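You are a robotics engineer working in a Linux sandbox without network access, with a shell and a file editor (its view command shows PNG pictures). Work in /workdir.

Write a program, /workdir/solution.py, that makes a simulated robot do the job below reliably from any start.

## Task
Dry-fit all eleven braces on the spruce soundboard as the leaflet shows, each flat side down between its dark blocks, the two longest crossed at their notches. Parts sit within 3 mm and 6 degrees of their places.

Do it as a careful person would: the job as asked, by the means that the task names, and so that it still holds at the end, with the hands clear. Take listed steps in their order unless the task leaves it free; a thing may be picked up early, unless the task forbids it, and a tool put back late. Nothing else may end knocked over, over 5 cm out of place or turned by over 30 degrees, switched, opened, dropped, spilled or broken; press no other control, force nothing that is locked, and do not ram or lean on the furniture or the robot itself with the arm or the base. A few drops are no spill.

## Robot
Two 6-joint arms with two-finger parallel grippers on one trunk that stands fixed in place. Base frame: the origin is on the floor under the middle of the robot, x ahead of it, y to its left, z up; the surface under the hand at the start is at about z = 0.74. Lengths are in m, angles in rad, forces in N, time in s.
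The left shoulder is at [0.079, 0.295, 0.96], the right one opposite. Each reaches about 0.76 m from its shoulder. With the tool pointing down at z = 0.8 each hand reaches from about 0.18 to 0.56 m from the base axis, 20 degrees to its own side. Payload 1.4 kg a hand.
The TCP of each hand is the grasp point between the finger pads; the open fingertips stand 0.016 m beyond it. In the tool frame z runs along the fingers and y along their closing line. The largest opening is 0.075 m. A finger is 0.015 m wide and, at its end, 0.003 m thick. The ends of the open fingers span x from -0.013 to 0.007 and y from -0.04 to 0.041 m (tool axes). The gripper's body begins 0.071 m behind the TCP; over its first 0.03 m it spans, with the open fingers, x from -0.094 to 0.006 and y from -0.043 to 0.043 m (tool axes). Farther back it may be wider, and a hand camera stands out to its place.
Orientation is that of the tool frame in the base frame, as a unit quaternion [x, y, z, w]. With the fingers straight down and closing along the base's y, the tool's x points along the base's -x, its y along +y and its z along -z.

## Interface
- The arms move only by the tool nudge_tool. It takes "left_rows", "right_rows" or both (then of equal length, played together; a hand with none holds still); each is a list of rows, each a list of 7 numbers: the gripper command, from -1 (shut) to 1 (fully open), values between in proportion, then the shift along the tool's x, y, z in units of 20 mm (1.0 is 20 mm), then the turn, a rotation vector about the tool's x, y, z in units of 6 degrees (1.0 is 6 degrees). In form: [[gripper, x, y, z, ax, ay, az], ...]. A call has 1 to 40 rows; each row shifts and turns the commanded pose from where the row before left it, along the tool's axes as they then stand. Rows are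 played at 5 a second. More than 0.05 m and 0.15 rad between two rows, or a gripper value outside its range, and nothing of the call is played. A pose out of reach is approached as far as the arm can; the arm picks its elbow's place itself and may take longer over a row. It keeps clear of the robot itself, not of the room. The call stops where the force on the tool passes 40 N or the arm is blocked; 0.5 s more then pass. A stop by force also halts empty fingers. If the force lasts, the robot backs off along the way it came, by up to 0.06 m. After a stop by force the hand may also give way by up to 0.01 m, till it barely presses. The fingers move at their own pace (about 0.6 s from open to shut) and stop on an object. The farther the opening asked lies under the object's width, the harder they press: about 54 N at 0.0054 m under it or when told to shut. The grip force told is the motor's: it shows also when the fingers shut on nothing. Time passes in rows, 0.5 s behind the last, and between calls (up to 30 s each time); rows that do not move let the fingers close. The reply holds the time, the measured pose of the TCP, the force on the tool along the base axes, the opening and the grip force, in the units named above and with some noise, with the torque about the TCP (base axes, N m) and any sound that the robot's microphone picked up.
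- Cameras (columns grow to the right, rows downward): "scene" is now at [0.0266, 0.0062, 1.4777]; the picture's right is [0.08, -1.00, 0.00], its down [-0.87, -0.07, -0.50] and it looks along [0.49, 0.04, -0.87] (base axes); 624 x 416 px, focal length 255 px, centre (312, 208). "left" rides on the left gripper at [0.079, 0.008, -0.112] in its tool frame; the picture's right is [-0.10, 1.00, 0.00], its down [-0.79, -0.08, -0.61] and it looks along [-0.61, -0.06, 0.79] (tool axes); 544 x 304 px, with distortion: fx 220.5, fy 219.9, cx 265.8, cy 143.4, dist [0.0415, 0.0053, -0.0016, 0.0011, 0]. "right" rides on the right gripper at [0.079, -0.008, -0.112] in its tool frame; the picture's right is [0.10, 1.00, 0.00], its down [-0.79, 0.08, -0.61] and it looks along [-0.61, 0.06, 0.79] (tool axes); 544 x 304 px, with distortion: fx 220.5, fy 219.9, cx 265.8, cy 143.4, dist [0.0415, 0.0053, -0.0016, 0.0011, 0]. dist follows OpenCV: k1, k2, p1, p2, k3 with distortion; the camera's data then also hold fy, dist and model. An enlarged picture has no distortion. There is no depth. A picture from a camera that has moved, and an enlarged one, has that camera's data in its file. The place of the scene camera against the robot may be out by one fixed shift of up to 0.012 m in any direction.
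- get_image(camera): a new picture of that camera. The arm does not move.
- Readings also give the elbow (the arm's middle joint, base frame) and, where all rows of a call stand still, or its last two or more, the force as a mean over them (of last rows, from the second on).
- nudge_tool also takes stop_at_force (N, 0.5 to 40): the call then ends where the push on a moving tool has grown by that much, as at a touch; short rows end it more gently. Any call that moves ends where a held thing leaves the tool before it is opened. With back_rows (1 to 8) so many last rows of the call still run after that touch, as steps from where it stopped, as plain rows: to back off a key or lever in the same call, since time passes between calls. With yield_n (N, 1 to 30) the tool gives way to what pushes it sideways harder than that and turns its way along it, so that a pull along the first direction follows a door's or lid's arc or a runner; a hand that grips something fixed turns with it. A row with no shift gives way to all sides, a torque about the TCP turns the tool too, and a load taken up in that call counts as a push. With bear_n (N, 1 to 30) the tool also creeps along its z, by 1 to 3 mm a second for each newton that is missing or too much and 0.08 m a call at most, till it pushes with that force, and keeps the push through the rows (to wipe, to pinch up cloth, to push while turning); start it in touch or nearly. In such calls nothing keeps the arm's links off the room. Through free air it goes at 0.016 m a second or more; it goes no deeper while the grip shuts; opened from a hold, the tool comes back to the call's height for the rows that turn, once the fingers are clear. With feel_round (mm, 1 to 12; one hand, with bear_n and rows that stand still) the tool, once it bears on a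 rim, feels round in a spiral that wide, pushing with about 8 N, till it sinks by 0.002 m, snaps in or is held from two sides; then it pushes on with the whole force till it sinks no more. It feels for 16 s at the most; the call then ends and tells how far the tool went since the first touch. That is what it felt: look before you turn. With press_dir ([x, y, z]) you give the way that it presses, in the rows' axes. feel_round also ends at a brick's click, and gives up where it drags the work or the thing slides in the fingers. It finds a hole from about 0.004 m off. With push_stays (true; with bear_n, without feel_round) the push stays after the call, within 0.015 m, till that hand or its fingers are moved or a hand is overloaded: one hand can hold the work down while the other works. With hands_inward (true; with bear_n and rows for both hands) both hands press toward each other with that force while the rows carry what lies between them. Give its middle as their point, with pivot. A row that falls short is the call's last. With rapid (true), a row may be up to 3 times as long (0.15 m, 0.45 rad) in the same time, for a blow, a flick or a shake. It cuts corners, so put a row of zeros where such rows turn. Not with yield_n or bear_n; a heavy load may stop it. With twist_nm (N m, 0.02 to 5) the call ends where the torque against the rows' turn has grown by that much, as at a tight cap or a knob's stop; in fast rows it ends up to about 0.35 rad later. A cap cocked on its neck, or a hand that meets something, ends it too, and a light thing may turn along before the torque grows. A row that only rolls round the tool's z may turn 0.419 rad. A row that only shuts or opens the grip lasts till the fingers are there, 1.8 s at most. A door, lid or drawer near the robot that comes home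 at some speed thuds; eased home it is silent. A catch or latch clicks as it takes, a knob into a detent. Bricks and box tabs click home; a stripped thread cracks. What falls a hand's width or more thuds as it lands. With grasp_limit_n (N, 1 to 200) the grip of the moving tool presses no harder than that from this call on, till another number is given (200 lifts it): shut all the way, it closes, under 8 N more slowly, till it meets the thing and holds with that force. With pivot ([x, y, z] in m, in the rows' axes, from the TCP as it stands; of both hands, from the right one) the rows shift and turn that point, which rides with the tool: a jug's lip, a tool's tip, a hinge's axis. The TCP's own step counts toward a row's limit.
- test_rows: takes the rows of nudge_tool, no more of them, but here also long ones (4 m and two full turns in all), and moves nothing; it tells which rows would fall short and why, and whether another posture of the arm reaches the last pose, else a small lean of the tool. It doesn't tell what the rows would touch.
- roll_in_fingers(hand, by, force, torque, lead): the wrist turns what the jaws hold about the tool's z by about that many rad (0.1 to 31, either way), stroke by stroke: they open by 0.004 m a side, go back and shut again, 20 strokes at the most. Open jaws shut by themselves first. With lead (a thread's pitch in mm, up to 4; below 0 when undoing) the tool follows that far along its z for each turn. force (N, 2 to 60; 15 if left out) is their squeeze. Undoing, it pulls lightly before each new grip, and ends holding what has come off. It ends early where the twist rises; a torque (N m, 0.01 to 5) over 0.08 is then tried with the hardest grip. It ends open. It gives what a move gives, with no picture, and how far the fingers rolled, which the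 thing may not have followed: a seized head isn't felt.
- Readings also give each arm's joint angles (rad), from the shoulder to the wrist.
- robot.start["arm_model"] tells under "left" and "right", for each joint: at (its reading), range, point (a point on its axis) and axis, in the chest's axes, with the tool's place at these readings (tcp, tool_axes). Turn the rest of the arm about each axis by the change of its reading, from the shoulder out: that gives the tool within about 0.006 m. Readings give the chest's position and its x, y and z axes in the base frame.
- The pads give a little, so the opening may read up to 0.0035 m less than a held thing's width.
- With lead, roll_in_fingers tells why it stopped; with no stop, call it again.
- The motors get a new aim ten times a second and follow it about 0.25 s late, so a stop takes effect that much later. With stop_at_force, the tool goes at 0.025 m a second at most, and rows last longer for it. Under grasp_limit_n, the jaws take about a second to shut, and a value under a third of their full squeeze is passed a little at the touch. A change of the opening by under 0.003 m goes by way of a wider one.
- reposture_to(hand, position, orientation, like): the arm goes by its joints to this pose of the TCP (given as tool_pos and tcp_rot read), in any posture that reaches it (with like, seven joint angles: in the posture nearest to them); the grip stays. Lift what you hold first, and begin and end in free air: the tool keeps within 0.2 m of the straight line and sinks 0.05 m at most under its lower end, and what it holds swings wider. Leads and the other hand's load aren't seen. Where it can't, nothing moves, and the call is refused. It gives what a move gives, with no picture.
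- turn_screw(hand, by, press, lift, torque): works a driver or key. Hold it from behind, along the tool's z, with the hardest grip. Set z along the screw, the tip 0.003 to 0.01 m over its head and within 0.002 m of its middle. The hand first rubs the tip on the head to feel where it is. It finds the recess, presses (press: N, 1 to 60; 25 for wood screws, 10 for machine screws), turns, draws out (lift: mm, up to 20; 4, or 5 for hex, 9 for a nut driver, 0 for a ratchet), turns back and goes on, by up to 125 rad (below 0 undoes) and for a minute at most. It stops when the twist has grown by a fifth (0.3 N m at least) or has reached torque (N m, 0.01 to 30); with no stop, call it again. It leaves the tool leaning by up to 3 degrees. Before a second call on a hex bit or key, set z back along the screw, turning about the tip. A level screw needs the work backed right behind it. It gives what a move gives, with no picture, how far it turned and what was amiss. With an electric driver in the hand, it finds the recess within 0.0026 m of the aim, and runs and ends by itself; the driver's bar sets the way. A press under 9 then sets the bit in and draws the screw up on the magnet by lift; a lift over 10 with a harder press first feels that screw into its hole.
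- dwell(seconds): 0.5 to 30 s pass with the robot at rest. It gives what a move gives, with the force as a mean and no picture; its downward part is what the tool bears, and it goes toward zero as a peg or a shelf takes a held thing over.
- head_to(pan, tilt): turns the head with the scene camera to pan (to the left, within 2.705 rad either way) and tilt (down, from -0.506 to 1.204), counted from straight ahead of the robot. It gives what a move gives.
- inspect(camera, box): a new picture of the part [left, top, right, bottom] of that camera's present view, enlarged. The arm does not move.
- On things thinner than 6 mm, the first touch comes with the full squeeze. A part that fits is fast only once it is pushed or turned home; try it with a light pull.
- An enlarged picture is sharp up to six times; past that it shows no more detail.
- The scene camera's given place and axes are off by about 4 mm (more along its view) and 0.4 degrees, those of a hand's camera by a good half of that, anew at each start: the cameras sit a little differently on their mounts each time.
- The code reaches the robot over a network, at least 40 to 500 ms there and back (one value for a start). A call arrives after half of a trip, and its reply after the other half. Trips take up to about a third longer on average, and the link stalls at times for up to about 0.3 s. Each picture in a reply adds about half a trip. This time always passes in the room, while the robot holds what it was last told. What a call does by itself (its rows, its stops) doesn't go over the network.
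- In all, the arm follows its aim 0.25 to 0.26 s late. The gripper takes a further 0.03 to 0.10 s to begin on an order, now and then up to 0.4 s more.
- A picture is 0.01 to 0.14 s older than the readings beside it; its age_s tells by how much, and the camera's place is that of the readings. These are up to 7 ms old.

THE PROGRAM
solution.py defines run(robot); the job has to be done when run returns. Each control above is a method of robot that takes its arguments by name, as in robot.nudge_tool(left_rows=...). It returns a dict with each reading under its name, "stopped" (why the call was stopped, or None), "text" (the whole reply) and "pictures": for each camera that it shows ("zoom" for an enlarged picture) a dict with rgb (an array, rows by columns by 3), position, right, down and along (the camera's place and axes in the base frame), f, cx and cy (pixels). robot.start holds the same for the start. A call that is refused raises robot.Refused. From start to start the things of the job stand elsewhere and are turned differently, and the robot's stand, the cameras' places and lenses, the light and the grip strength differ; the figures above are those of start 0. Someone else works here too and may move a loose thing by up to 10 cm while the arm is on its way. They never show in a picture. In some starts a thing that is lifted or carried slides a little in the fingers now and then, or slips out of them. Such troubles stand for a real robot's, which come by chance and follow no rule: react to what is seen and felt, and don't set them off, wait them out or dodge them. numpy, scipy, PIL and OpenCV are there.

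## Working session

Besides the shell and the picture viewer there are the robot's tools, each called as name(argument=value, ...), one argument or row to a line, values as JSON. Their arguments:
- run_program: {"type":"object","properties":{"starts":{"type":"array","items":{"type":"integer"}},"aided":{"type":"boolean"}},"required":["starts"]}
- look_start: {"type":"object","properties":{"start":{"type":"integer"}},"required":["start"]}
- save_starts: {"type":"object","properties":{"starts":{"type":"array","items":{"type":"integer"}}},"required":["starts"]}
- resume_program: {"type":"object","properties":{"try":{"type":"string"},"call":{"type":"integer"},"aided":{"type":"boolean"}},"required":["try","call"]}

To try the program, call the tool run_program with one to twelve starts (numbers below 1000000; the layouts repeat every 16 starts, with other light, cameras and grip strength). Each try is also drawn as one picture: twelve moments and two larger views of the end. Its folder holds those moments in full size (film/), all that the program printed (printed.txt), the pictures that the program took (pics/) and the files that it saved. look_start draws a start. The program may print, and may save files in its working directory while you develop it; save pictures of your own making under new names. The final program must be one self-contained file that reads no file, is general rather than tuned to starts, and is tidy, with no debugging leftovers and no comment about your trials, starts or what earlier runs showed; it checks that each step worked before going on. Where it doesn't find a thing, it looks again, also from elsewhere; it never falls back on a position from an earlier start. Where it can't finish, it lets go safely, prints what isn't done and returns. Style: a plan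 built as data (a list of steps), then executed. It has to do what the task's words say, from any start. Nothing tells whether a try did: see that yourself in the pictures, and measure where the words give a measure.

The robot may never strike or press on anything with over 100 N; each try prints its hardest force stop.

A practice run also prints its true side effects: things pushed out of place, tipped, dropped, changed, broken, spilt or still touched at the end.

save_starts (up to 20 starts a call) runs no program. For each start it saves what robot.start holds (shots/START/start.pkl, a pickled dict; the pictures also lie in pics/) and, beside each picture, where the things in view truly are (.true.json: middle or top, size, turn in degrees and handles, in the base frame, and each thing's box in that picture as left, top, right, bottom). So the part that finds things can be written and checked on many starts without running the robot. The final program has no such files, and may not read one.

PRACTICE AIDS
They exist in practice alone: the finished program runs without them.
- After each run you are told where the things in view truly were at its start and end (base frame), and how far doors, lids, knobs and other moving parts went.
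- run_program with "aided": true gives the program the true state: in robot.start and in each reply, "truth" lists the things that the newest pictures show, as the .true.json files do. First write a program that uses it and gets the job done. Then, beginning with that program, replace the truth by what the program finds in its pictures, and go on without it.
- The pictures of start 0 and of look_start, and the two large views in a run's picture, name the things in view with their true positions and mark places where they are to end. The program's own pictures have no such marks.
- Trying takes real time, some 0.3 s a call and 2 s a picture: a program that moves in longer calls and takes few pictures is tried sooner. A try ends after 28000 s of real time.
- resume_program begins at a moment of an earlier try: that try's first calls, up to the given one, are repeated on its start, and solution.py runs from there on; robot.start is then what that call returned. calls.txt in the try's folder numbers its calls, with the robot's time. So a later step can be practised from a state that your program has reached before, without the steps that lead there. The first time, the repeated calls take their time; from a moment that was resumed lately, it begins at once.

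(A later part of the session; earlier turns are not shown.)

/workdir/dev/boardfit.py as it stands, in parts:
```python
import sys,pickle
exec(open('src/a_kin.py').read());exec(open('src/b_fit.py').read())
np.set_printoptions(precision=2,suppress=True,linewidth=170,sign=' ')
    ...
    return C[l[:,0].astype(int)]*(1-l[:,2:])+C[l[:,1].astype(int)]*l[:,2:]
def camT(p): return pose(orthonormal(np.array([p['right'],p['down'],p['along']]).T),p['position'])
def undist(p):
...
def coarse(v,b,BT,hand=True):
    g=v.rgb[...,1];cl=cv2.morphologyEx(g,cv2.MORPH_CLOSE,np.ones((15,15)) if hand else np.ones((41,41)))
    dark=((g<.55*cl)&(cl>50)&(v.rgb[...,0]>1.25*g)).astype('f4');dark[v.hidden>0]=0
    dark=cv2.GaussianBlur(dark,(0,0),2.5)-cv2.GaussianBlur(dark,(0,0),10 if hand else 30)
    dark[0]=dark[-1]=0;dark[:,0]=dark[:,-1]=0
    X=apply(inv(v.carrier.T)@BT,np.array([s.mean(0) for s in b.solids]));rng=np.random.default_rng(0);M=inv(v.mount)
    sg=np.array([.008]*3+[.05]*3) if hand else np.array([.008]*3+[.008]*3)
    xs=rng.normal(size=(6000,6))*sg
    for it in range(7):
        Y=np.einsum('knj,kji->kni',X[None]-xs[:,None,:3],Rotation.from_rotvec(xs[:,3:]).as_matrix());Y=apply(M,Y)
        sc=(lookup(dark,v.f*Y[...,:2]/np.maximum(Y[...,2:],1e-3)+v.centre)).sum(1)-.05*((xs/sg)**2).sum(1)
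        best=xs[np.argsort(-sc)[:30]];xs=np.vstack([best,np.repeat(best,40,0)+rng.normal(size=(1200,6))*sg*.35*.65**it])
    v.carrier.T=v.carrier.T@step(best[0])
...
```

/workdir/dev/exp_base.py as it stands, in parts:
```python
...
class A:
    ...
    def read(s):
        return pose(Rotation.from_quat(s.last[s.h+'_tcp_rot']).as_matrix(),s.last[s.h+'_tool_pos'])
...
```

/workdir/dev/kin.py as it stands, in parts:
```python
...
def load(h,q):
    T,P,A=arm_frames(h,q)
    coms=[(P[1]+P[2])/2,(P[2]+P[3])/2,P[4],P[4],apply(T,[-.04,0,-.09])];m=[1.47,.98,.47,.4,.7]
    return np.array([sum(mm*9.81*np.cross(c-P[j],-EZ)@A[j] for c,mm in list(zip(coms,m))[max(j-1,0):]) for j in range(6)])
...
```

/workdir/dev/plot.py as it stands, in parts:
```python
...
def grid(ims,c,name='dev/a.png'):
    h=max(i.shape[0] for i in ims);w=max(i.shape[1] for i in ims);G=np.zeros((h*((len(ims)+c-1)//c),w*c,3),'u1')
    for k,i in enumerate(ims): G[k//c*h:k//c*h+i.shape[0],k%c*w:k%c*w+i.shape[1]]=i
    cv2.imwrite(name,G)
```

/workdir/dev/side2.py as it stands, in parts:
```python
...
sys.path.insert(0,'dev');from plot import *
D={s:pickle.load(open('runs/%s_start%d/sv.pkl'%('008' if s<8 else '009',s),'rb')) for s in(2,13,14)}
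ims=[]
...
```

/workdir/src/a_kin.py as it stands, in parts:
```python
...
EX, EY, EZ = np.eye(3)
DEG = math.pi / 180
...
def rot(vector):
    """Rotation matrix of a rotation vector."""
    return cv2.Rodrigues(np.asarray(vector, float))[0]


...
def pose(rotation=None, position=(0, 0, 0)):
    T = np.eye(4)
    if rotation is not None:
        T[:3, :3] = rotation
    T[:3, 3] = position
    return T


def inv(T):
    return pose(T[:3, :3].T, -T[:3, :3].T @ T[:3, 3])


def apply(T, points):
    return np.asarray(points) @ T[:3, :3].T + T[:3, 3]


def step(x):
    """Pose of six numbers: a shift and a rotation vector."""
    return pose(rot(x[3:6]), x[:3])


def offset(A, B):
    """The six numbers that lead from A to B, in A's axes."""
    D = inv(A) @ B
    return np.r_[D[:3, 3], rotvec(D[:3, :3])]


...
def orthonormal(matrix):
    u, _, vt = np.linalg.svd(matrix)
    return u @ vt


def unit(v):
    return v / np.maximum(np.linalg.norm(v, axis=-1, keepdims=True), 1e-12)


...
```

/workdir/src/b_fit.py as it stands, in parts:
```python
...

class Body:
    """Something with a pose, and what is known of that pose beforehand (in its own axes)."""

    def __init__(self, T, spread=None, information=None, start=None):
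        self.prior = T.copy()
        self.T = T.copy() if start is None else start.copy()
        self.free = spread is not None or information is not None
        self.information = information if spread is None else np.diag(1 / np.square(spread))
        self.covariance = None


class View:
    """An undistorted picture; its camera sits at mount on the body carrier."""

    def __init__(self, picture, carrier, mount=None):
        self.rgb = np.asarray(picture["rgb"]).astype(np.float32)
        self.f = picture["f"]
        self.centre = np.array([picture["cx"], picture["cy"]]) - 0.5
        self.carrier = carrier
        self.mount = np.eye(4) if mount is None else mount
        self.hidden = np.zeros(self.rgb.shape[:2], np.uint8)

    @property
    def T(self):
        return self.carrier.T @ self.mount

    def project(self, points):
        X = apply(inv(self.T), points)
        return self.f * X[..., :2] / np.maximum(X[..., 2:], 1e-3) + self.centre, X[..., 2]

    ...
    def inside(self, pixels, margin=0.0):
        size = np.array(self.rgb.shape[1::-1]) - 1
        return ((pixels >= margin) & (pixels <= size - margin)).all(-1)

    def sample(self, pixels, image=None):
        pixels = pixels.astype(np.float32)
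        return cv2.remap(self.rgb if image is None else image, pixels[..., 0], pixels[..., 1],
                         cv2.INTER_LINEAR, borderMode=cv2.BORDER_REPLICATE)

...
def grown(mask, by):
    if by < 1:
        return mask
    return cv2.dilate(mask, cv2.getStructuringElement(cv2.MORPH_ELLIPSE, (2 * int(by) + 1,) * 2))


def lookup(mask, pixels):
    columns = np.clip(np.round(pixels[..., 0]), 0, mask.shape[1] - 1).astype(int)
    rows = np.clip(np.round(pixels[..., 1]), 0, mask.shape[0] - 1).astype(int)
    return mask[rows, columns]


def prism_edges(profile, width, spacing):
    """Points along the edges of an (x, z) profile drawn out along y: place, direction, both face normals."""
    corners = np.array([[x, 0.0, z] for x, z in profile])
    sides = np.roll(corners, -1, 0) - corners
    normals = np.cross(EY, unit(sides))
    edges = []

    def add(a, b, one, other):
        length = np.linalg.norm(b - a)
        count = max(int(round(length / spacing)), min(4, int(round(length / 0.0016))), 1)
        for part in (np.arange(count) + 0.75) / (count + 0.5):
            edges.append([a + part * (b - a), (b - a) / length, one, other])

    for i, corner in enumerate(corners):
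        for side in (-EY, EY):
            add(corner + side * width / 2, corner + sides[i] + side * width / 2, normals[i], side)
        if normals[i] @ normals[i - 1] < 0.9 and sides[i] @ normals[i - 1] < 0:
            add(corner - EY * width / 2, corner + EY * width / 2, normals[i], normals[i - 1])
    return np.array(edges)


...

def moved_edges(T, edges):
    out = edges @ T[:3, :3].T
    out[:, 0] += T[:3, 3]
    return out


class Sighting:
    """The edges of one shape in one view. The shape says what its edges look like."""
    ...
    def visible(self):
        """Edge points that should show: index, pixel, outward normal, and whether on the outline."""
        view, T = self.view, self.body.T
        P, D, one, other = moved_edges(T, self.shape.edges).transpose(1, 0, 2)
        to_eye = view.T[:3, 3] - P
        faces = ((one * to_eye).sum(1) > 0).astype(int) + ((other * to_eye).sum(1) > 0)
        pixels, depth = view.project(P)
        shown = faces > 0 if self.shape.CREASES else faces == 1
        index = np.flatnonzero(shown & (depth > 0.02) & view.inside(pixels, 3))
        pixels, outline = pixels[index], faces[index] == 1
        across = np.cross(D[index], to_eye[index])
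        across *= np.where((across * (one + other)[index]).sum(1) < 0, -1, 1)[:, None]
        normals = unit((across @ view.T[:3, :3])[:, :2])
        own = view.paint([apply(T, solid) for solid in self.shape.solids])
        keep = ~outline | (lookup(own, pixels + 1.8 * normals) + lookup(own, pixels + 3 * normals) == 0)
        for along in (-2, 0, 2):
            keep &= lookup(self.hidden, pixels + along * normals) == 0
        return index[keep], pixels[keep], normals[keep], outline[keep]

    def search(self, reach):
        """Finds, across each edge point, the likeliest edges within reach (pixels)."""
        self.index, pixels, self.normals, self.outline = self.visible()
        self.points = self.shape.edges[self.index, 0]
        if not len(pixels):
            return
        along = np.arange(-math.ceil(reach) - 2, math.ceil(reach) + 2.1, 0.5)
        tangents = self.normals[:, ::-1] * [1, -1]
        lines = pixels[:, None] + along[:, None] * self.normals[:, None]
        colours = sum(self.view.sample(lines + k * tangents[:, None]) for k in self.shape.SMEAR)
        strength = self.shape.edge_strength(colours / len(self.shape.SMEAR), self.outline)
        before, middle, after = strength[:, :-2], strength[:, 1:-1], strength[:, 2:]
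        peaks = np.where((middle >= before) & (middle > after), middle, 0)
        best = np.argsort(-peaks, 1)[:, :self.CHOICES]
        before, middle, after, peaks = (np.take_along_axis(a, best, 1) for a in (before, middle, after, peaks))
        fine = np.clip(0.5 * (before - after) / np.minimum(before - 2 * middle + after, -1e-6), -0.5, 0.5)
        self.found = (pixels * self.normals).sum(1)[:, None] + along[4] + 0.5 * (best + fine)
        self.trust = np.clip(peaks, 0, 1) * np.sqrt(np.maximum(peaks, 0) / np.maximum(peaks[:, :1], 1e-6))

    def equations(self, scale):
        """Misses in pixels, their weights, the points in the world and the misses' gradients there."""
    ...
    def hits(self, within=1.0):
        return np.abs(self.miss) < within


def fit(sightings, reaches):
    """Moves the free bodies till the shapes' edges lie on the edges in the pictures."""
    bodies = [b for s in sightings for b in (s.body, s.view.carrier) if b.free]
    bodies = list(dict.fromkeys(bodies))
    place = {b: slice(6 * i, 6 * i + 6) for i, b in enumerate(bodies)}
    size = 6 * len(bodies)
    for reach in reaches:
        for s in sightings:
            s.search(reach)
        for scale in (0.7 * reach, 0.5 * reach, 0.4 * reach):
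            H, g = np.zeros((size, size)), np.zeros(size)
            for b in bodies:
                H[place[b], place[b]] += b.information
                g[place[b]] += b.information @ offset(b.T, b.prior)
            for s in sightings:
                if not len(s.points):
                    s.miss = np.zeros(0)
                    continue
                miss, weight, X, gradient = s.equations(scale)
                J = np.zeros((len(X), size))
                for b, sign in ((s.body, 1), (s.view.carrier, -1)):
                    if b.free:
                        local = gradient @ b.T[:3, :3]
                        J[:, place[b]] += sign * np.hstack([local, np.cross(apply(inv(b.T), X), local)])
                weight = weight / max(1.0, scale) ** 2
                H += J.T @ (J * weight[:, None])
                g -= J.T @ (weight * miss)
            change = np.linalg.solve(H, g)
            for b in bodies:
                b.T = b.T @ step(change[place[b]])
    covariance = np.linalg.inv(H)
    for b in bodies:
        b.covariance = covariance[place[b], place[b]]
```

View /workdir/dev/a.png

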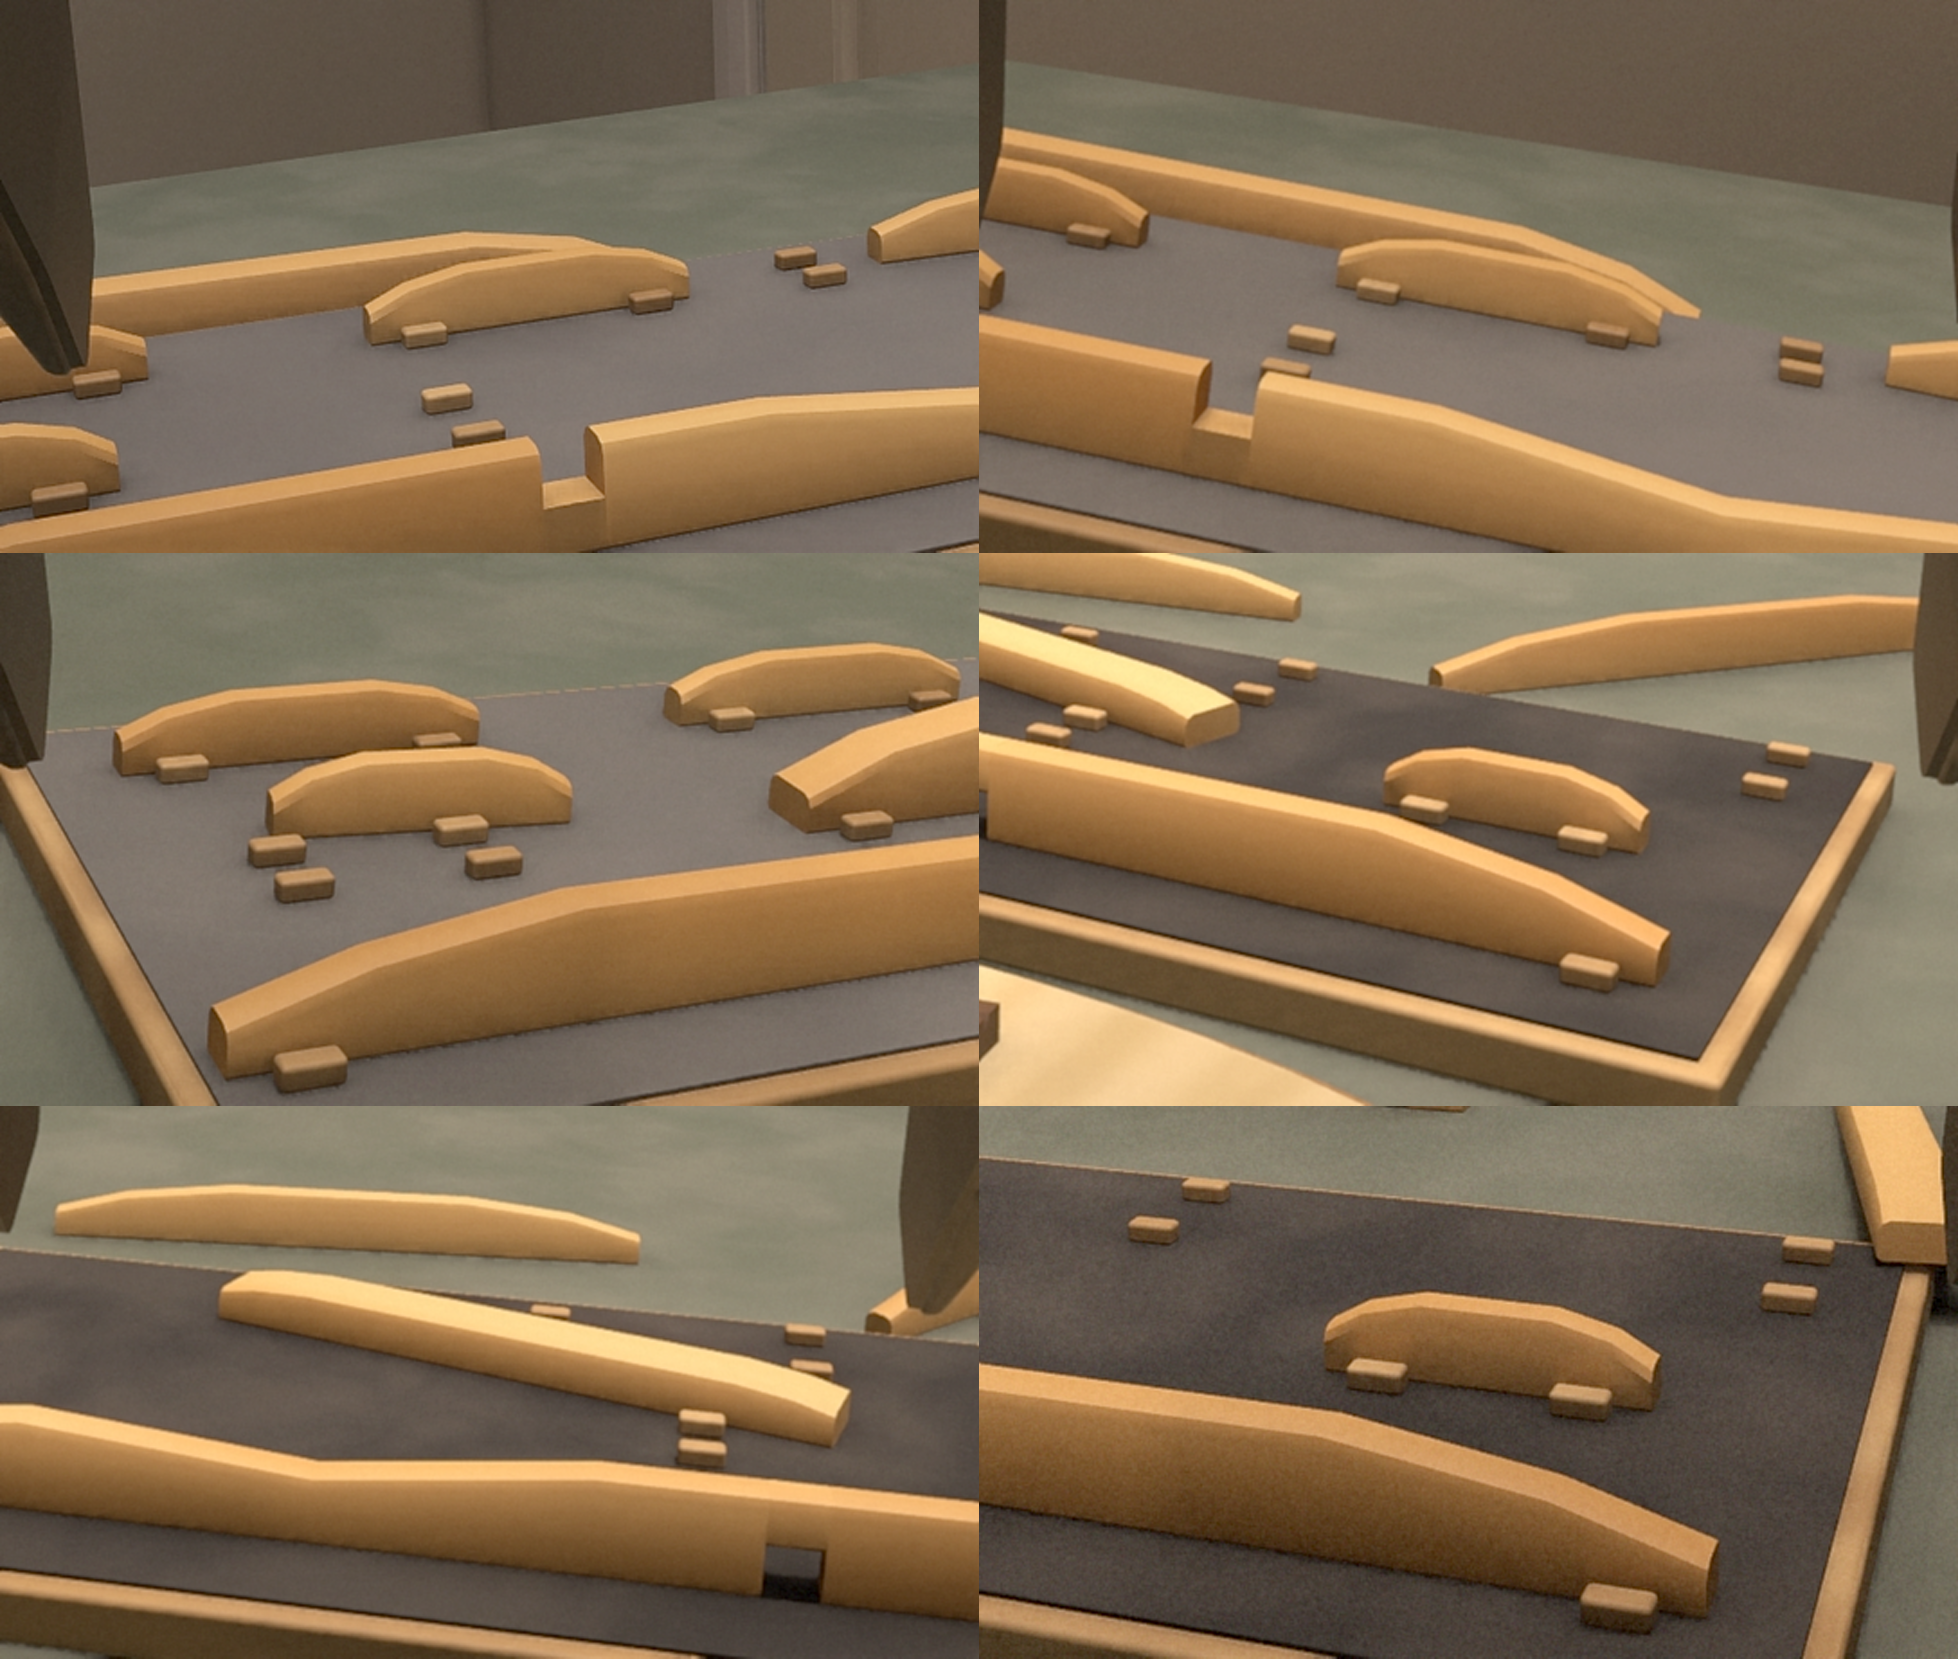

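```bash
cd /workdir && cp src/b_fit.py dev/old_fit.py && sed -i 's#src/b_fit.py#dev/old_fit.py#' dev/boardfit.py && python3 - <<'E'
s=open('src/b_fit.py').read()
a=s.index('class Body:');b=s.index('class View:')
s=s[:a]+'''class Body:
    """A pose, against a parent body if there is one. With a spread (in its own axes) a fit may move it."""

    def __init__(self, local, spread=None, parent=None):
        self.prior, self.local, self.parent = local.copy(), local.copy(), parent
        self.information = None if spread is None else np.diag(1 / np.square(spread))
        self.covariance = None

    @property
    def T(self):
        return self.local if self.parent is None else self.parent.T @ self.local

    def free_links(self):
        above = [] if self.parent is None else self.parent.free_links()
        return above if self.information is None else above + [self]


'''+s[b:]
s=s.replace('''    """An undistorted picture; its camera sits at mount on the body carrier."""

    def __init__(self, picture, carrier, mount=None):''','''    """An undistorted picture, taken by the body camera."""

    def __init__(self, picture, camera):''')
s=s.replace('''        self.carrier = carrier
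        self.mount = np.eye(4) if mount is None else mount
''','''        self.camera = camera
''').replace('return self.carrier.T @ self.mount','return self.camera.T')
a=s.index('def prism_edges');b=s.index('def moved_edges')
s=s[:a]+'''def loft_edges(sections, spacing):
    """Points along the edges of a solid through convex sections: place, direction, both face normals."""
    following = np.roll(sections, -1, 1)
    faces = unit(np.cross(following[1:] - sections[:-1], sections[1:] - following[:-1]))
    cap = np.tile(unit(np.cross(*(sections[0, 1:3] - sections[0, 0]))), (1, sections.shape[1], 1))
    faces = np.concatenate([-cap, faces, cap])
    edges = []

    def add(a, b, one, other):
        length = np.linalg.norm(b - a)
        if length > 0.001 and one @ other < 0.93:
            count = max(round(length / spacing), min(4, round(length / 0.0016)), 1)
            parts = (np.arange(count) + 0.75) / (count + 0.5)
            edges.extend([a + part * (b - a), (b - a) / length, one, other] for part in parts)

    for i, j in np.ndindex(sections.shape[:2]):
        add(sections[i, j], following[i, j], faces[i, j], faces[i + 1, j])
        if i:
            add(sections[i - 1, j], sections[i, j], faces[i, j], faces[i, j - 1])
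    return np.array(edges)


def prism(outline, length):
    """The two sections of an anticlockwise (y, z) outline drawn out along x."""
    return np.array([[[end * length / 2, y, z] for y, z in outline] for end in (-1, 1)])


def box(low, high):
    return np.array([[x, y, z] for x in (low[0], high[0]) for y in (low[1], high[1]) for z in (low[2], high[2])])


'''+s[b:]
s=s.replace('''    bodies = [b for s in sightings for b in (s.body, s.view.carrier) if b.free]
    bodies = list(dict.fromkeys(bodies))''','''    bodies = list(dict.fromkeys(b for s in sightings for b in s.body.free_links() + s.view.camera.free_links()))''')
s=s.replace('offset(b.T, b.prior)','offset(b.local, b.prior)').replace('b.T = b.T @ step','b.local = b.local @ step')
s=s.replace('''                for b, sign in ((s.body, 1), (s.view.carrier, -1)):
                    if b.free:
''','''                for mover, sign in ((s.body, 1), (s.view.camera, -1)):
                    for b in mover.free_links():
''')
open('src/b_fit.py','w').write(s)
E
cat > dev/prof.py <<'E'
import pickle,sys
sys.path.insert(0,'dev');from plot import *
exec(open('src/a_kin.py').read());exec(open('src/b_fit.py').read())
from scipy.optimize import least_squares
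np.set_printoptions(precision=2,suppress=True,linewidth=170,sign=' ')
def camT(p): return pose(orthonormal(np.array([p['right'],p['down'],p['along']]).T),p['position'])
N=['h0','midx','midh','cy','cz','TX','TS','TG','s1','s2','s2h','s3','s3h','s4','s4h','nw','nx','ntop','nbot','TT','h0g','h0s','dW','dL','dH']
P0=np.array([7,.4,.6,1.5,1.8,45,40,20,148,190,11,233,14.5,22,11,9.2,118,7.7,8.3,.3,7,7,0,0,0.])
SG=np.array([1,.1,.1,1,1,5,5,5,5,5,1,5,1,5,1,1,2,1,1,.05,1,1,.5,.01,.5])
def sections(name,size,P):
    p=dict(zip(N,P));L,W,H=np.array(size)*1e3+[p['dL'],p['dW'],p['dH']]
    T=p['TX'] if 'cross' in name else p['TS'] if 'shoulder' in name else p['TG'] if 'graft' in name else p['TT']*L
    h0=p['h0g'] if 'graft' in name else p['h0s'] if 'shoulder' in name else p['h0']
    st=[(0,0,h0),(p['midx']*T,0,h0+p['midh']*(H-h0)),(T,0,H)]
    if 'cross' in name:
        a,b=p['nx']-p['nw']/2,p['nx']+p['nw']/2;lo,hi=(0,p['ntop']) if 'long' in name else (p['nbot'],H)
        st+=[(a,0,H),(a+.01,lo,hi),(b-.01,lo,hi),(b,0,H),(p['s1'],0,H),(p['s2'],0,p['s2h']),(p['s3'],0,p['s3h']),(L-p['s4'],0,p['s4h']),(L,0,h0)]
    else: st+=[(L-x,a,b) for x,a,b in st[::-1]]
    w=W/2;out=[]
    for x,a,b in st[::-1]:
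        cy,cz=(p['cy'],p['cz']) if not('long cross' in name and abs(x-118)<8 and b<10) else (.01,.01)
        out.append([[L/2-x,y,z] for y,z in((-w,a),(w,a),(w,b-cz),(w-cy,b),(cy-w,b),(-w,b-cz))])
    return np.array(out)/1e3
class Sh:
    SMEAR=(-1,0,1);CREASES=False
    def __init__(s,name,size,P):
        s.name,s.size=name,size;S=sections(name,size,P);s.solids=[S[i:i+2].reshape(-1,3) for i in range(len(S)-1)];s.edges=loft_edges(S,.002)
        C=S.reshape(-1,3);I=[]
        for Pt,D,_,_ in s.edges:
            d=np.linalg.norm(np.cross(C-Pt,D),axis=1);t=(C-Pt)@D;c=np.flatnonzero(d<1e-8);a=c[t[c]<0][np.argmax(t[c][t[c]<0])];b=c[t[c]>0][np.argmin(t[c][t[c]>0])]
            I.append((a,b,-t[a]/(t[b]-t[a])))
        s.link=np.array(I)
    def pts(s,P):
        C=sections(s.name,s.size,P).reshape(-1,3);l=s.link;return C[l[:,0].astype(int)]*(1-l[:,2:])+C[l[:,1].astype(int)]*l[:,2:]
    def edge_strength(s,c,o):
        d=np.linalg.norm(c[:,4:-2]-c[:,2:-4],axis=-1);w=np.log((c[...,0]+8)/(c[...,2]+8))
        return d/12*(w[:,:-6]>w[:,6:]+.1)*(w[:,:-6]>.6)
def draw(S,k=1):
    im=cv2.resize(S.view.rgb.astype('u1'),None,fx=k,fy=k,interpolation=cv2.INTER_CUBIC)
    px=S.view.project(apply(S.body.T,S.points))[0]
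    for p,m in zip(px,S.miss): cv2.circle(im,tuple(np.round((p+.5)*k-.5).astype(int).tolist()),1,(0,255,0) if abs(m)<1 else (255,0,0),-1)
    return im[...,::-1]
SS=[];rng=np.random.default_rng(0)
for s in(2,13,14):
    D=pickle.load(open('runs/%s_start%d/sv.pkl'%('008' if s<8 else '009',s),'rb'))
    for i,(t,f,z) in enumerate(D['side']):
        sh=Sh(t['name'],t['size'],P0);best=None
        for flip in((0,180) if 'cross' in t['name'] else (0,)):
          B=pose(rot((t['yaw']+flip)*DEG*EZ),np.array(t['centre'])-[0,0,t['size'][2]/2])
          v=View(z,Body(camT(z),[.01]*3+[.06]*3));v.hidden=grown(cv2.morphologyEx((v.rgb.max(2)<22).astype('u1'),cv2.MORPH_OPEN,np.ones((9,9))),3)
          S=Sighting(v,sh,Body(B));idx,px,nm,_=S.visible();X=apply(inv(v.T)@B,sh.edges[idx,0])
          w=np.clip((np.log((v.rgb[...,0]+8)/(v.rgb[...,2]+8))-.55)/.2,0,1);sg=np.array([.006]*3+[.04]*3);xs=rng.normal(size=(8000,6))*sg
          wt=np.where(np.abs(nm[:,0])>.8,5,1)
          for it in range(9):
            g=cv2.GaussianBlur(w,(0,0),max(1,7*.75**it));gy,gx=np.gradient(g)
            Y=np.einsum('knj,kji->kni',X[None]-xs[:,None,:3],Rotation.from_rotvec(xs[:,3:]).as_matrix());pp=v.f*Y[...,:2]/Y[...,2:]+v.centre
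            sc=-((lookup(gx,pp)*nm[:,0]+lookup(gy,pp)*nm[:,1])*v.inside(pp)*wt).sum(1);b=xs[np.argsort(-sc)[:30]];xs=np.vstack([b,np.repeat(b,30,0)+rng.normal(size=(900,6))*sg*.2*.7**it])
          v.camera.local=v.camera.local@step(b[0]);fit([S],[5,3,2,2])
          if best is None or S.hits(1.5).mean()>best.hits(1.5).mean(): best=S
        if best.hits(1.5).mean()>.6: SS.append(best)
print(len(SS),[s.shape.name[:9] for s in SS])
P=P0.copy()
for it in range(5):
    H=np.diag(1/SG**2);g=(P0-P)/SG**2
    for S in SS:
        m,w,X,G=S.equations(.8);b=S.body;loc=G@b.T[:3,:3];Jp=np.hstack([loc,np.cross(S.points,loc)]);p0=S.shape.pts(P)[S.index]
        Js=np.array([((S.shape.pts(P+e*1e-3)[S.index]-p0)*loc).sum(1)/1e-3 for e in np.eye(len(P))]).T
        A=np.linalg.inv(Jp.T@(Jp*w[:,None])+np.diag([1/.01**2]*3+[1/.02**2]*3));C=Js.T@(Jp*w[:,None])
        H+=Js.T@(Js*w[:,None])-C@A@C.T;g-=Js.T@(w*m)-C@A@(Jp.T@(w*m))
    P=P+np.linalg.solve(H,g)
    for S in SS: S.shape=Sh(S.shape.name,S.shape.size,P);fit([S],[3,2])
    print(np.mean([S.hits(.5).mean() for S in SS]))
print(', '.join('%s %.2f(%.2f)'%a for a in zip(N,P,np.sqrt(np.diag(np.linalg.inv(H))))))
grid([draw(S) for S in SS[::3]][:12],3)
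E
time python3 dev/prof.py
```

```text
54 ['long cros', 'thick sho', 'short fin', 'short ton', 'long fing', 'long fing', 'short cro', 'short fin', 'long cros', 'thick sho', 'short fin', 'short ton', 'long fing', 'long fing', 'short cro', 'long tone', 'short fin', 'medium to', 'flat neck', 'long cros', 'thick sho', 'short ton', 'long fing', 'long fing', 'short cro', 'short fin', 'long cros', 'thick sho', 'short fin', 'long fing', 'long fing', 'short cro', 'long tone', 'short fin', 'medium to', 'long cros', 'thick sho', 'short fin', 'short ton', 'long fing', 'long fing', 'short cro', 'long tone', 'short fin', 'flat neck', 'long cros', 'thick sho', 'long fing', 'long fing', 'short cro', 'long tone', 'short fin', 'medium to', 'flat neck']
0.7221098491875894
0.7278302471584586
0.7314289956433485
0.7343670338603115
0.7326890529955272
h0 6.51(0.06), midx 0.40(0.01), midh 0.61(0.01), cy 1.53(0.26), cz 1.05(0.32), TX 47.03(1.11), TS 39.40(0.66), TG 19.26(1.23), s1 147.23(1.32), s2 189.24(1.01), s2h 10.89(0.12), s3 235.59(1.08), s3h 14.67(0.11), s4 20.26(1.70), s4h 11.02(0.30), nw 9.10(0.21), nx 117.58(0.33), ntop 8.07(0.19), nbot 8.52(0.18), TT 0.30(0.00), h0g 6.53(0.12), h0s 6.61(0.13), dW -0.19(0.25), dL 0.00(0.01), dH -0.12(0.06)
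real	0m59.686s
user	0m56.066s
sys	0m3.411s
```

View /workdir/dev/a.png

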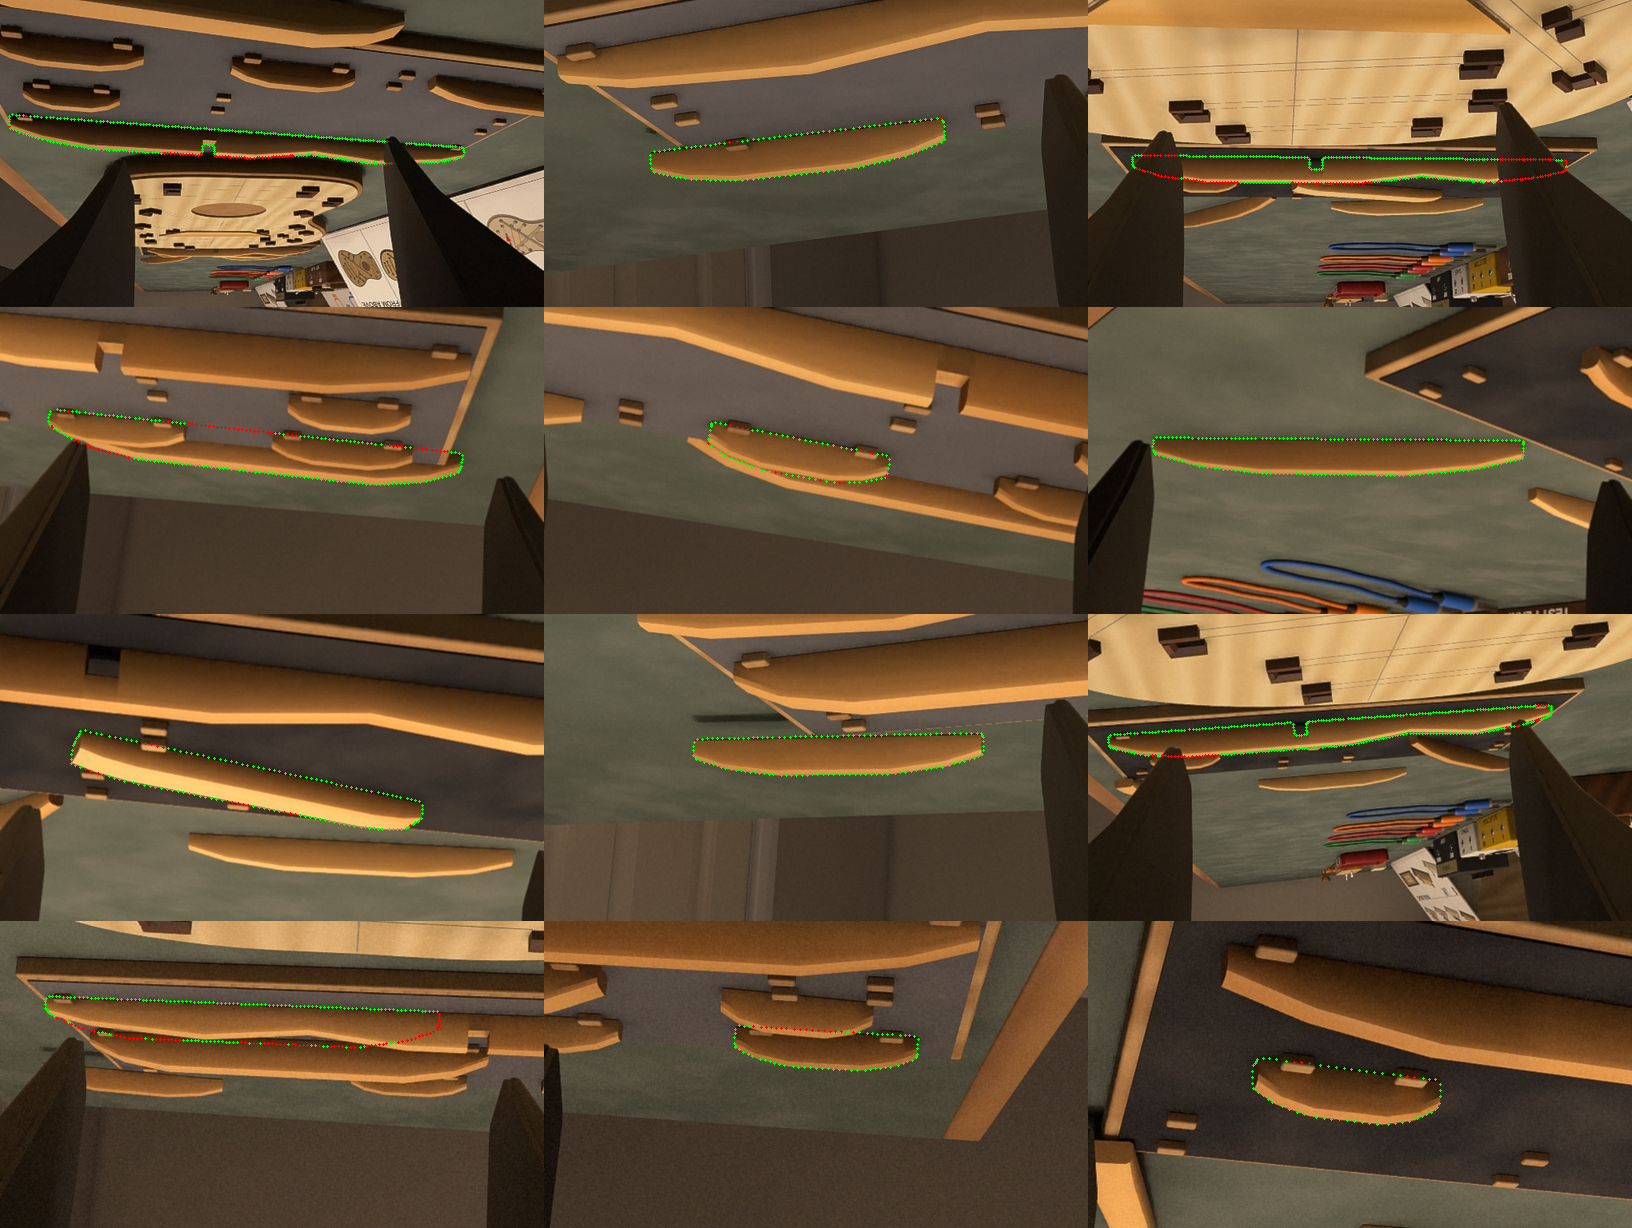

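```bash
cd /workdir && python3 -c "
import pickle,numpy as np
g=pickle.load(open('dev/geom.pkl','rb'));print(np.round(g[1]*1e3,2));print(np.round(g[0][:,:2]*997,2).tolist(),g[0][:,2])
import cv2,scipy,sys;print(cv2.__version__,scipy.__version__,np.__version__,sys.version)"
cat > src/c_shapes.py <<'E'

# ---------------------------------------------------------------- the kit

MM = 0.001
TABLE_Z, SOUNDBOARD_Z = 0.74, 0.76
TRAY_SIZE = np.array([0.32, 0.146, 0.01])
BLOCK_HEIGHT = 4.8 * MM


def warmth(colours):
    """How far a colour lies toward orange: more on the braces than on the spruce, least on mat and trays."""
    return np.log((colours[..., 0] + 6) / (colours[..., 2] + 6))


class BraceShape:
    """One kind of brace, given in mm. Its origin is the middle of its flat side; x points to the notch's end."""
    SMEAR = (-1, 0, 1)
    END, CHAMFER, NOTCH_AT, NOTCH_WIDTH = 6.5, 1.4, 118, 9.2

    def __init__(self, name, length, width, height, taper, notch=None):
        self.name, self.notched = name, notch is not None
        self.length, self.width, self.height = length * MM, width * MM, height * MM
        stations = [(0, 0, self.END), (0.4 * taper, 0, self.END + 0.62 * (height - self.END)), (taper, 0, height)]
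        if notch:
            near, far = self.NOTCH_AT - self.NOTCH_WIDTH / 2, self.NOTCH_AT + self.NOTCH_WIDTH / 2
            stations += [(near, 0, height), (near + 0.01, *notch), (far - 0.01, *notch), (far, 0, height),
                         (148, 0, height), (189.5, 0, 11), (235, 0, 14.8), (length - 20, 0, 11), (length, 0, self.END)]
        else:
            stations += [(length - x, low, high) for x, low, high in stations[::-1]]
        sections, half = [], width / 2
        for x, low, high in stations[::-1]:
            cut = 0.01 if (low, high) == notch and high < height else self.CHAMFER
            outline = [(-half, low), (half, low), (half, high - cut), (half - cut, high), (cut - half, high),
                       (-half, high - cut)]
            sections.append([[length / 2 - x, y, z] for y, z in outline])
        self.sections = np.array(sections) * MM
        self.corners = self.sections.reshape(-1, 3)
        self.solids = [self.sections[i:i + 2].reshape(-1, 3) for i in range(len(sections) - 1)]
        self.edges = loft_edges(self.sections, 2 * MM)
        self.middle = np.array([0, 0, self.height / 2])
        self.ends = np.array([[-self.length / 2, 0, 0], [self.length / 2, 0, 0]])

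    def top(self, x):
        return np.interp(x, self.sections[:, 3, 0], self.sections[:, 3, 2])

    @staticmethod
    def edge_strength(colours):
        change = np.linalg.norm(colours[:, 4:-2] - colours[:, 2:-4], axis=-1)
        warm = warmth(colours)
        return change / 12 * (warm[:, :-6] > warm[:, 6:] + 0.05) * (warm[:, :-6] > 0.5)


LONG_CROSS = BraceShape("long cross brace", 308, 8, 16, 46, notch=(0, 8))
SHORT_CROSS = BraceShape("short cross brace", 290, 8, 16, 46, notch=(8.4, 16))
NECK_GRAFT = BraceShape("flat neck graft", 124, 15, 9, 20)
SHOULDER_BAR = BraceShape("thick shoulder bar", 196, 12, 17, 40)
LONG_TONE = BraceShape("long tone bar", 170, 7, 15, 51)
MEDIUM_TONE = BraceShape("medium tone bar", 144, 7, 14, 43.2)
SHORT_TONE = BraceShape("short tone bar", 106, 7, 13, 31.8)
LONG_FINGER = BraceShape("long finger brace", 62, 6, 12, 18.6)
SHORT_FINGER = BraceShape("short finger brace", 47, 6, 12, 14.1)


class Slot:
    """A brace's place on the soundboard, given in mm and degrees from the board's middle; y points to the neck."""

    def __init__(self, shape, x, y, angle):
        self.shape = shape
        self.local = pose(rot(angle * DEG * EZ), (x * MM, y * MM, 0))

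    def blocks(self):
        """The sections of the dark blocks round the slot's ends. A finger brace's inner end has no end block."""
        outline = np.array([(0, 0), (4.5, 0), (4.5, 4.8), (1.6, 4.8), (0, 2.9)]) * MM
        finger = self.shape in (LONG_FINGER, SHORT_FINGER)
        reach, half = self.shape.length / 2, self.shape.width / 2 + (0.8 if finger else 0.55) * MM
        placed = []
        for end in (-1, 1):
            inner, outer = (-12.6 * MM, -3.5 * MM) if finger and end < 0 else (-9.4 * MM, 5.2 * MM)
            if outer > 0:
                placed.append((-end * 90, (end * (reach + 0.8 * MM), 0, 0), 2 * half))
            for side in (-1, 1):
                placed.append((90 - side * 90, (end * (reach + (inner + outer) / 2), side * half, 0), outer - inner))
        return [apply(self.local @ pose(rot(angle * DEG * EZ), at), prism(outline, length))
                for angle, at, length in placed]


LEAFLET_ORDER = [
    Slot(LONG_CROSS, -25.47, -17.03, 45), Slot(SHORT_CROSS, 19.11, -10.70, 135),
    Slot(NECK_GRAFT, 0, 188.68, 0), Slot(SHOULDER_BAR, 0, 148.60, 0),
    Slot(LONG_TONE, -8.03, -112.70, 8), Slot(MEDIUM_TONE, 20.00, -149.76, 8), Slot(SHORT_TONE, 19.00, -185.79, 8),
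    Slot(LONG_FINGER, 74.65, -16.11, 45), Slot(LONG_FINGER, -74.65, -16.11, 135),
    Slot(SHORT_FINGER, 104.04, -56.10, 45), Slot(SHORT_FINGER, -104.04, -56.10, 135),
]


class BlocksShape:
    """The dark blocks, by which the soundboard is known."""
    SMEAR = (0,)

    def __init__(self):
        blocks = [block for slot in LEAFLET_ORDER for block in slot.blocks()]
        self.solids = [block.reshape(-1, 3) for block in blocks]
        self.edges = np.vstack([loft_edges(block, 2.5 * MM) for block in blocks])
        self.middles = np.array([solid.mean(0) for solid in self.solids])

    @staticmethod
    def edge_strength(colours):
        green = colours[..., 1]
        rise = (green[:, 4:-2] - green[:, 2:-4]) / (0.12 * (green.max(1, keepdims=True) + 10))
        return rise * (green[:, :-6] < 0.75 * green[:, 6:])


BLOCKS = BlocksShape()
E
python3 - <<'E'
s=open('/workdir/src/b_fit.py').read()
s=s.replace('''"""Edge points that should show: index, pixel, outward normal, and whether on the outline."""''','''"""The edge points that should show on the outline: index, pixel and outward normal."""''')
s=s.replace('''        faces = ((one * to_eye).sum(1) > 0).astype(int) + ((other * to_eye).sum(1) > 0)
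''','''        outline = ((one * to_eye).sum(1) > 0) != ((other * to_eye).sum(1) > 0)
''').replace('''        shown = faces > 0 if self.shape.CREASES else faces == 1
''','').replace('flatnonzero(shown &','flatnonzero(outline &').replace('pixels, outline = pixels[index], faces[index] == 1','pixels = pixels[index]')
s=s.replace('keep = ~outline | (lookup(own, pixels + 1.8 * normals) + lookup(own, pixels + 3 * normals) == 0)','keep = lookup(own, pixels + 1.8 * normals) + lookup(own, pixels + 3 * normals) == 0')
s=s.replace(', normals[keep], outline[keep]',', normals[keep]').replace('self.normals, self.outline = self','self.normals = self').replace('SMEAR), self.outline)','SMEAR))')
open('/workdir/src/b_fit.py','w').write(s)
E
cat > dev/lib.py <<'E'
import pickle,sys,glob,time
sys.path.insert(0,'dev');from plot import *
for _f in sorted(glob.glob('src/*.py')): exec(compile(open(_f).read(),_f,'exec'))
np.set_printoptions(precision=2,suppress=True,linewidth=170,sign=' ')
def camT(p): return pose(orthonormal(np.array([p['right'],p['down'],p['along']]).T),p['position'])
def sv(s): return pickle.load(open('runs/%s_start%d/sv.pkl'%('008' if s<8 else '009',s),'rb'))
def draw(SS,k=1):
    im=cv2.resize(SS[0].view.rgb.astype('u1'),None,fx=k,fy=k,interpolation=cv2.INTER_CUBIC)
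    for S in SS:
      px=S.view.project(apply(S.body.T,S.points))[0]
      for p,m in zip(px,S.miss): cv2.circle(im,tuple(np.round((p+.5)*k-.5).astype(int).tolist()),1,(0,255,0) if abs(m)<1 else (255,0,0),-1)
    return im[...,::-1]
E
cat > dev/t1.py <<'E'
exec(open('dev/lib.py').read())
acc=[];tops=[]
for s in range(16):
    D=sv(s);m=D['mosaic'];v=View(m,Body(camT(m),[.004,.004,.008,.007,.007,.007]))
    t=[t for t in D['truth'] if 'soundboard' in t['name']][0];B=Body(pose(None,t['centre'][:2]+[.76]))
    g=v.rgb[...,1];cl=cv2.morphologyEx(g,cv2.MORPH_CLOSE,np.ones((31,31)));dark=cv2.GaussianBlur((g<.55*cl).astype('f4'),(0,0),2)
    px=v.project(apply(B.T,BLOCKS.middles))[0];o=np.mgrid[-40:41,-40:41].reshape(2,-1).T;b=o[lookup(dark,px+o[:,None]).sum(1).argmax()]
    v.camera.local=v.camera.local@step(np.array([0,0,0,b[1]/v.f,-b[0]/v.f,0]));S=Sighting(v,BLOCKS,B);fit([S],[6,4,3,2,2])
    X,Y=np.meshgrid(np.arange(.2,-.2,-.0005),np.arange(.25,-.25,-.0005),indexing='ij')
    acc.append(v.sample(v.project(apply(B.T,np.stack([X,Y,0*X],-1)))[0]))
    X,Y=np.meshgrid(np.arange(.92,.16,-.003),np.arange(.75,-.75,-.003),indexing='ij')
    tops.append(v.sample(v.project(np.stack([X,Y,0*X+.745],-1))[0],cv2.GaussianBlur(v.rgb,(0,0),1.2)).astype('u1')[...,::-1])
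    print(s,len(S.miss),'%.2f %.2f'%(S.hits().mean(),S.hits(.4).mean()),offset(v.camera.prior,v.camera.local)*1e3,np.sqrt(np.diag(v.camera.covariance))*1e3 if s==0 else '')
im=np.mean(acc,0);np.save('dev/board.npy',im);im=cv2.resize(im.astype('u1')[...,::-1],None,fx=1.5,fy=1.5)
cv2.imwrite('dev/b.png',im);grid(tops,4)
E
time python3 dev/t1.py
```

```text
[ 1.16  4.64  4.79  1.6   1.91  9.5   3.47 12.59 -0.1 ]
[[-25.47, -17.03], [19.11, -10.71], [0.01, 188.68], [-0.01, 148.6], [-8.03, -112.7], [20.0, -149.76], [19.0, -185.79], [74.65, -16.11], [-74.64, -16.1], [104.04, -56.12], [-104.04, -56.08]] [4.49699368e+01 1.35015393e+02 3.00040445e-02 1.73471177e-02
 7.96857799e+00 7.96875948e+00 7.96548532e+00 4.49669824e+01
 1.35026247e+02 4.49647490e+01 1.35022126e+02]
4.12.0 1.16.1 2.3.5 3.13.15 (main, Aug  5 2026, 12:25:43) [GCC 15.3.0]
0 1064 0.99 0.82 [-6.91  6.92  8.34 -3.95 -4.09  3.85] [ 0.65  0.71  0.18  0.87  0.78  0.31]
1 1055 0.99 0.83 [ 0.88  0.    3.64  4.78 -5.7   2.8 ] 
2 1049 0.99 0.85 [-2.14  3.77 -2.76 -2.55  2.68 -0.16] Traceback (most recent call last):
  File "/workdir/dev/t1.py", line 5, in <module>
    t=[t for t in D['truth'] if 'soundboard' in t['name']][0];B=Body(pose(None,t['centre'][:2]+[.76]))
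      ~~~~~~~~~~~~~~~~~~~~~~~~~~~~~~~~~~~~~~~~~~~~~~~~~~~~^^^
IndexError: list index out of range

real	0m1.374s
user	0m1.187s
sys	0m0.291s
```

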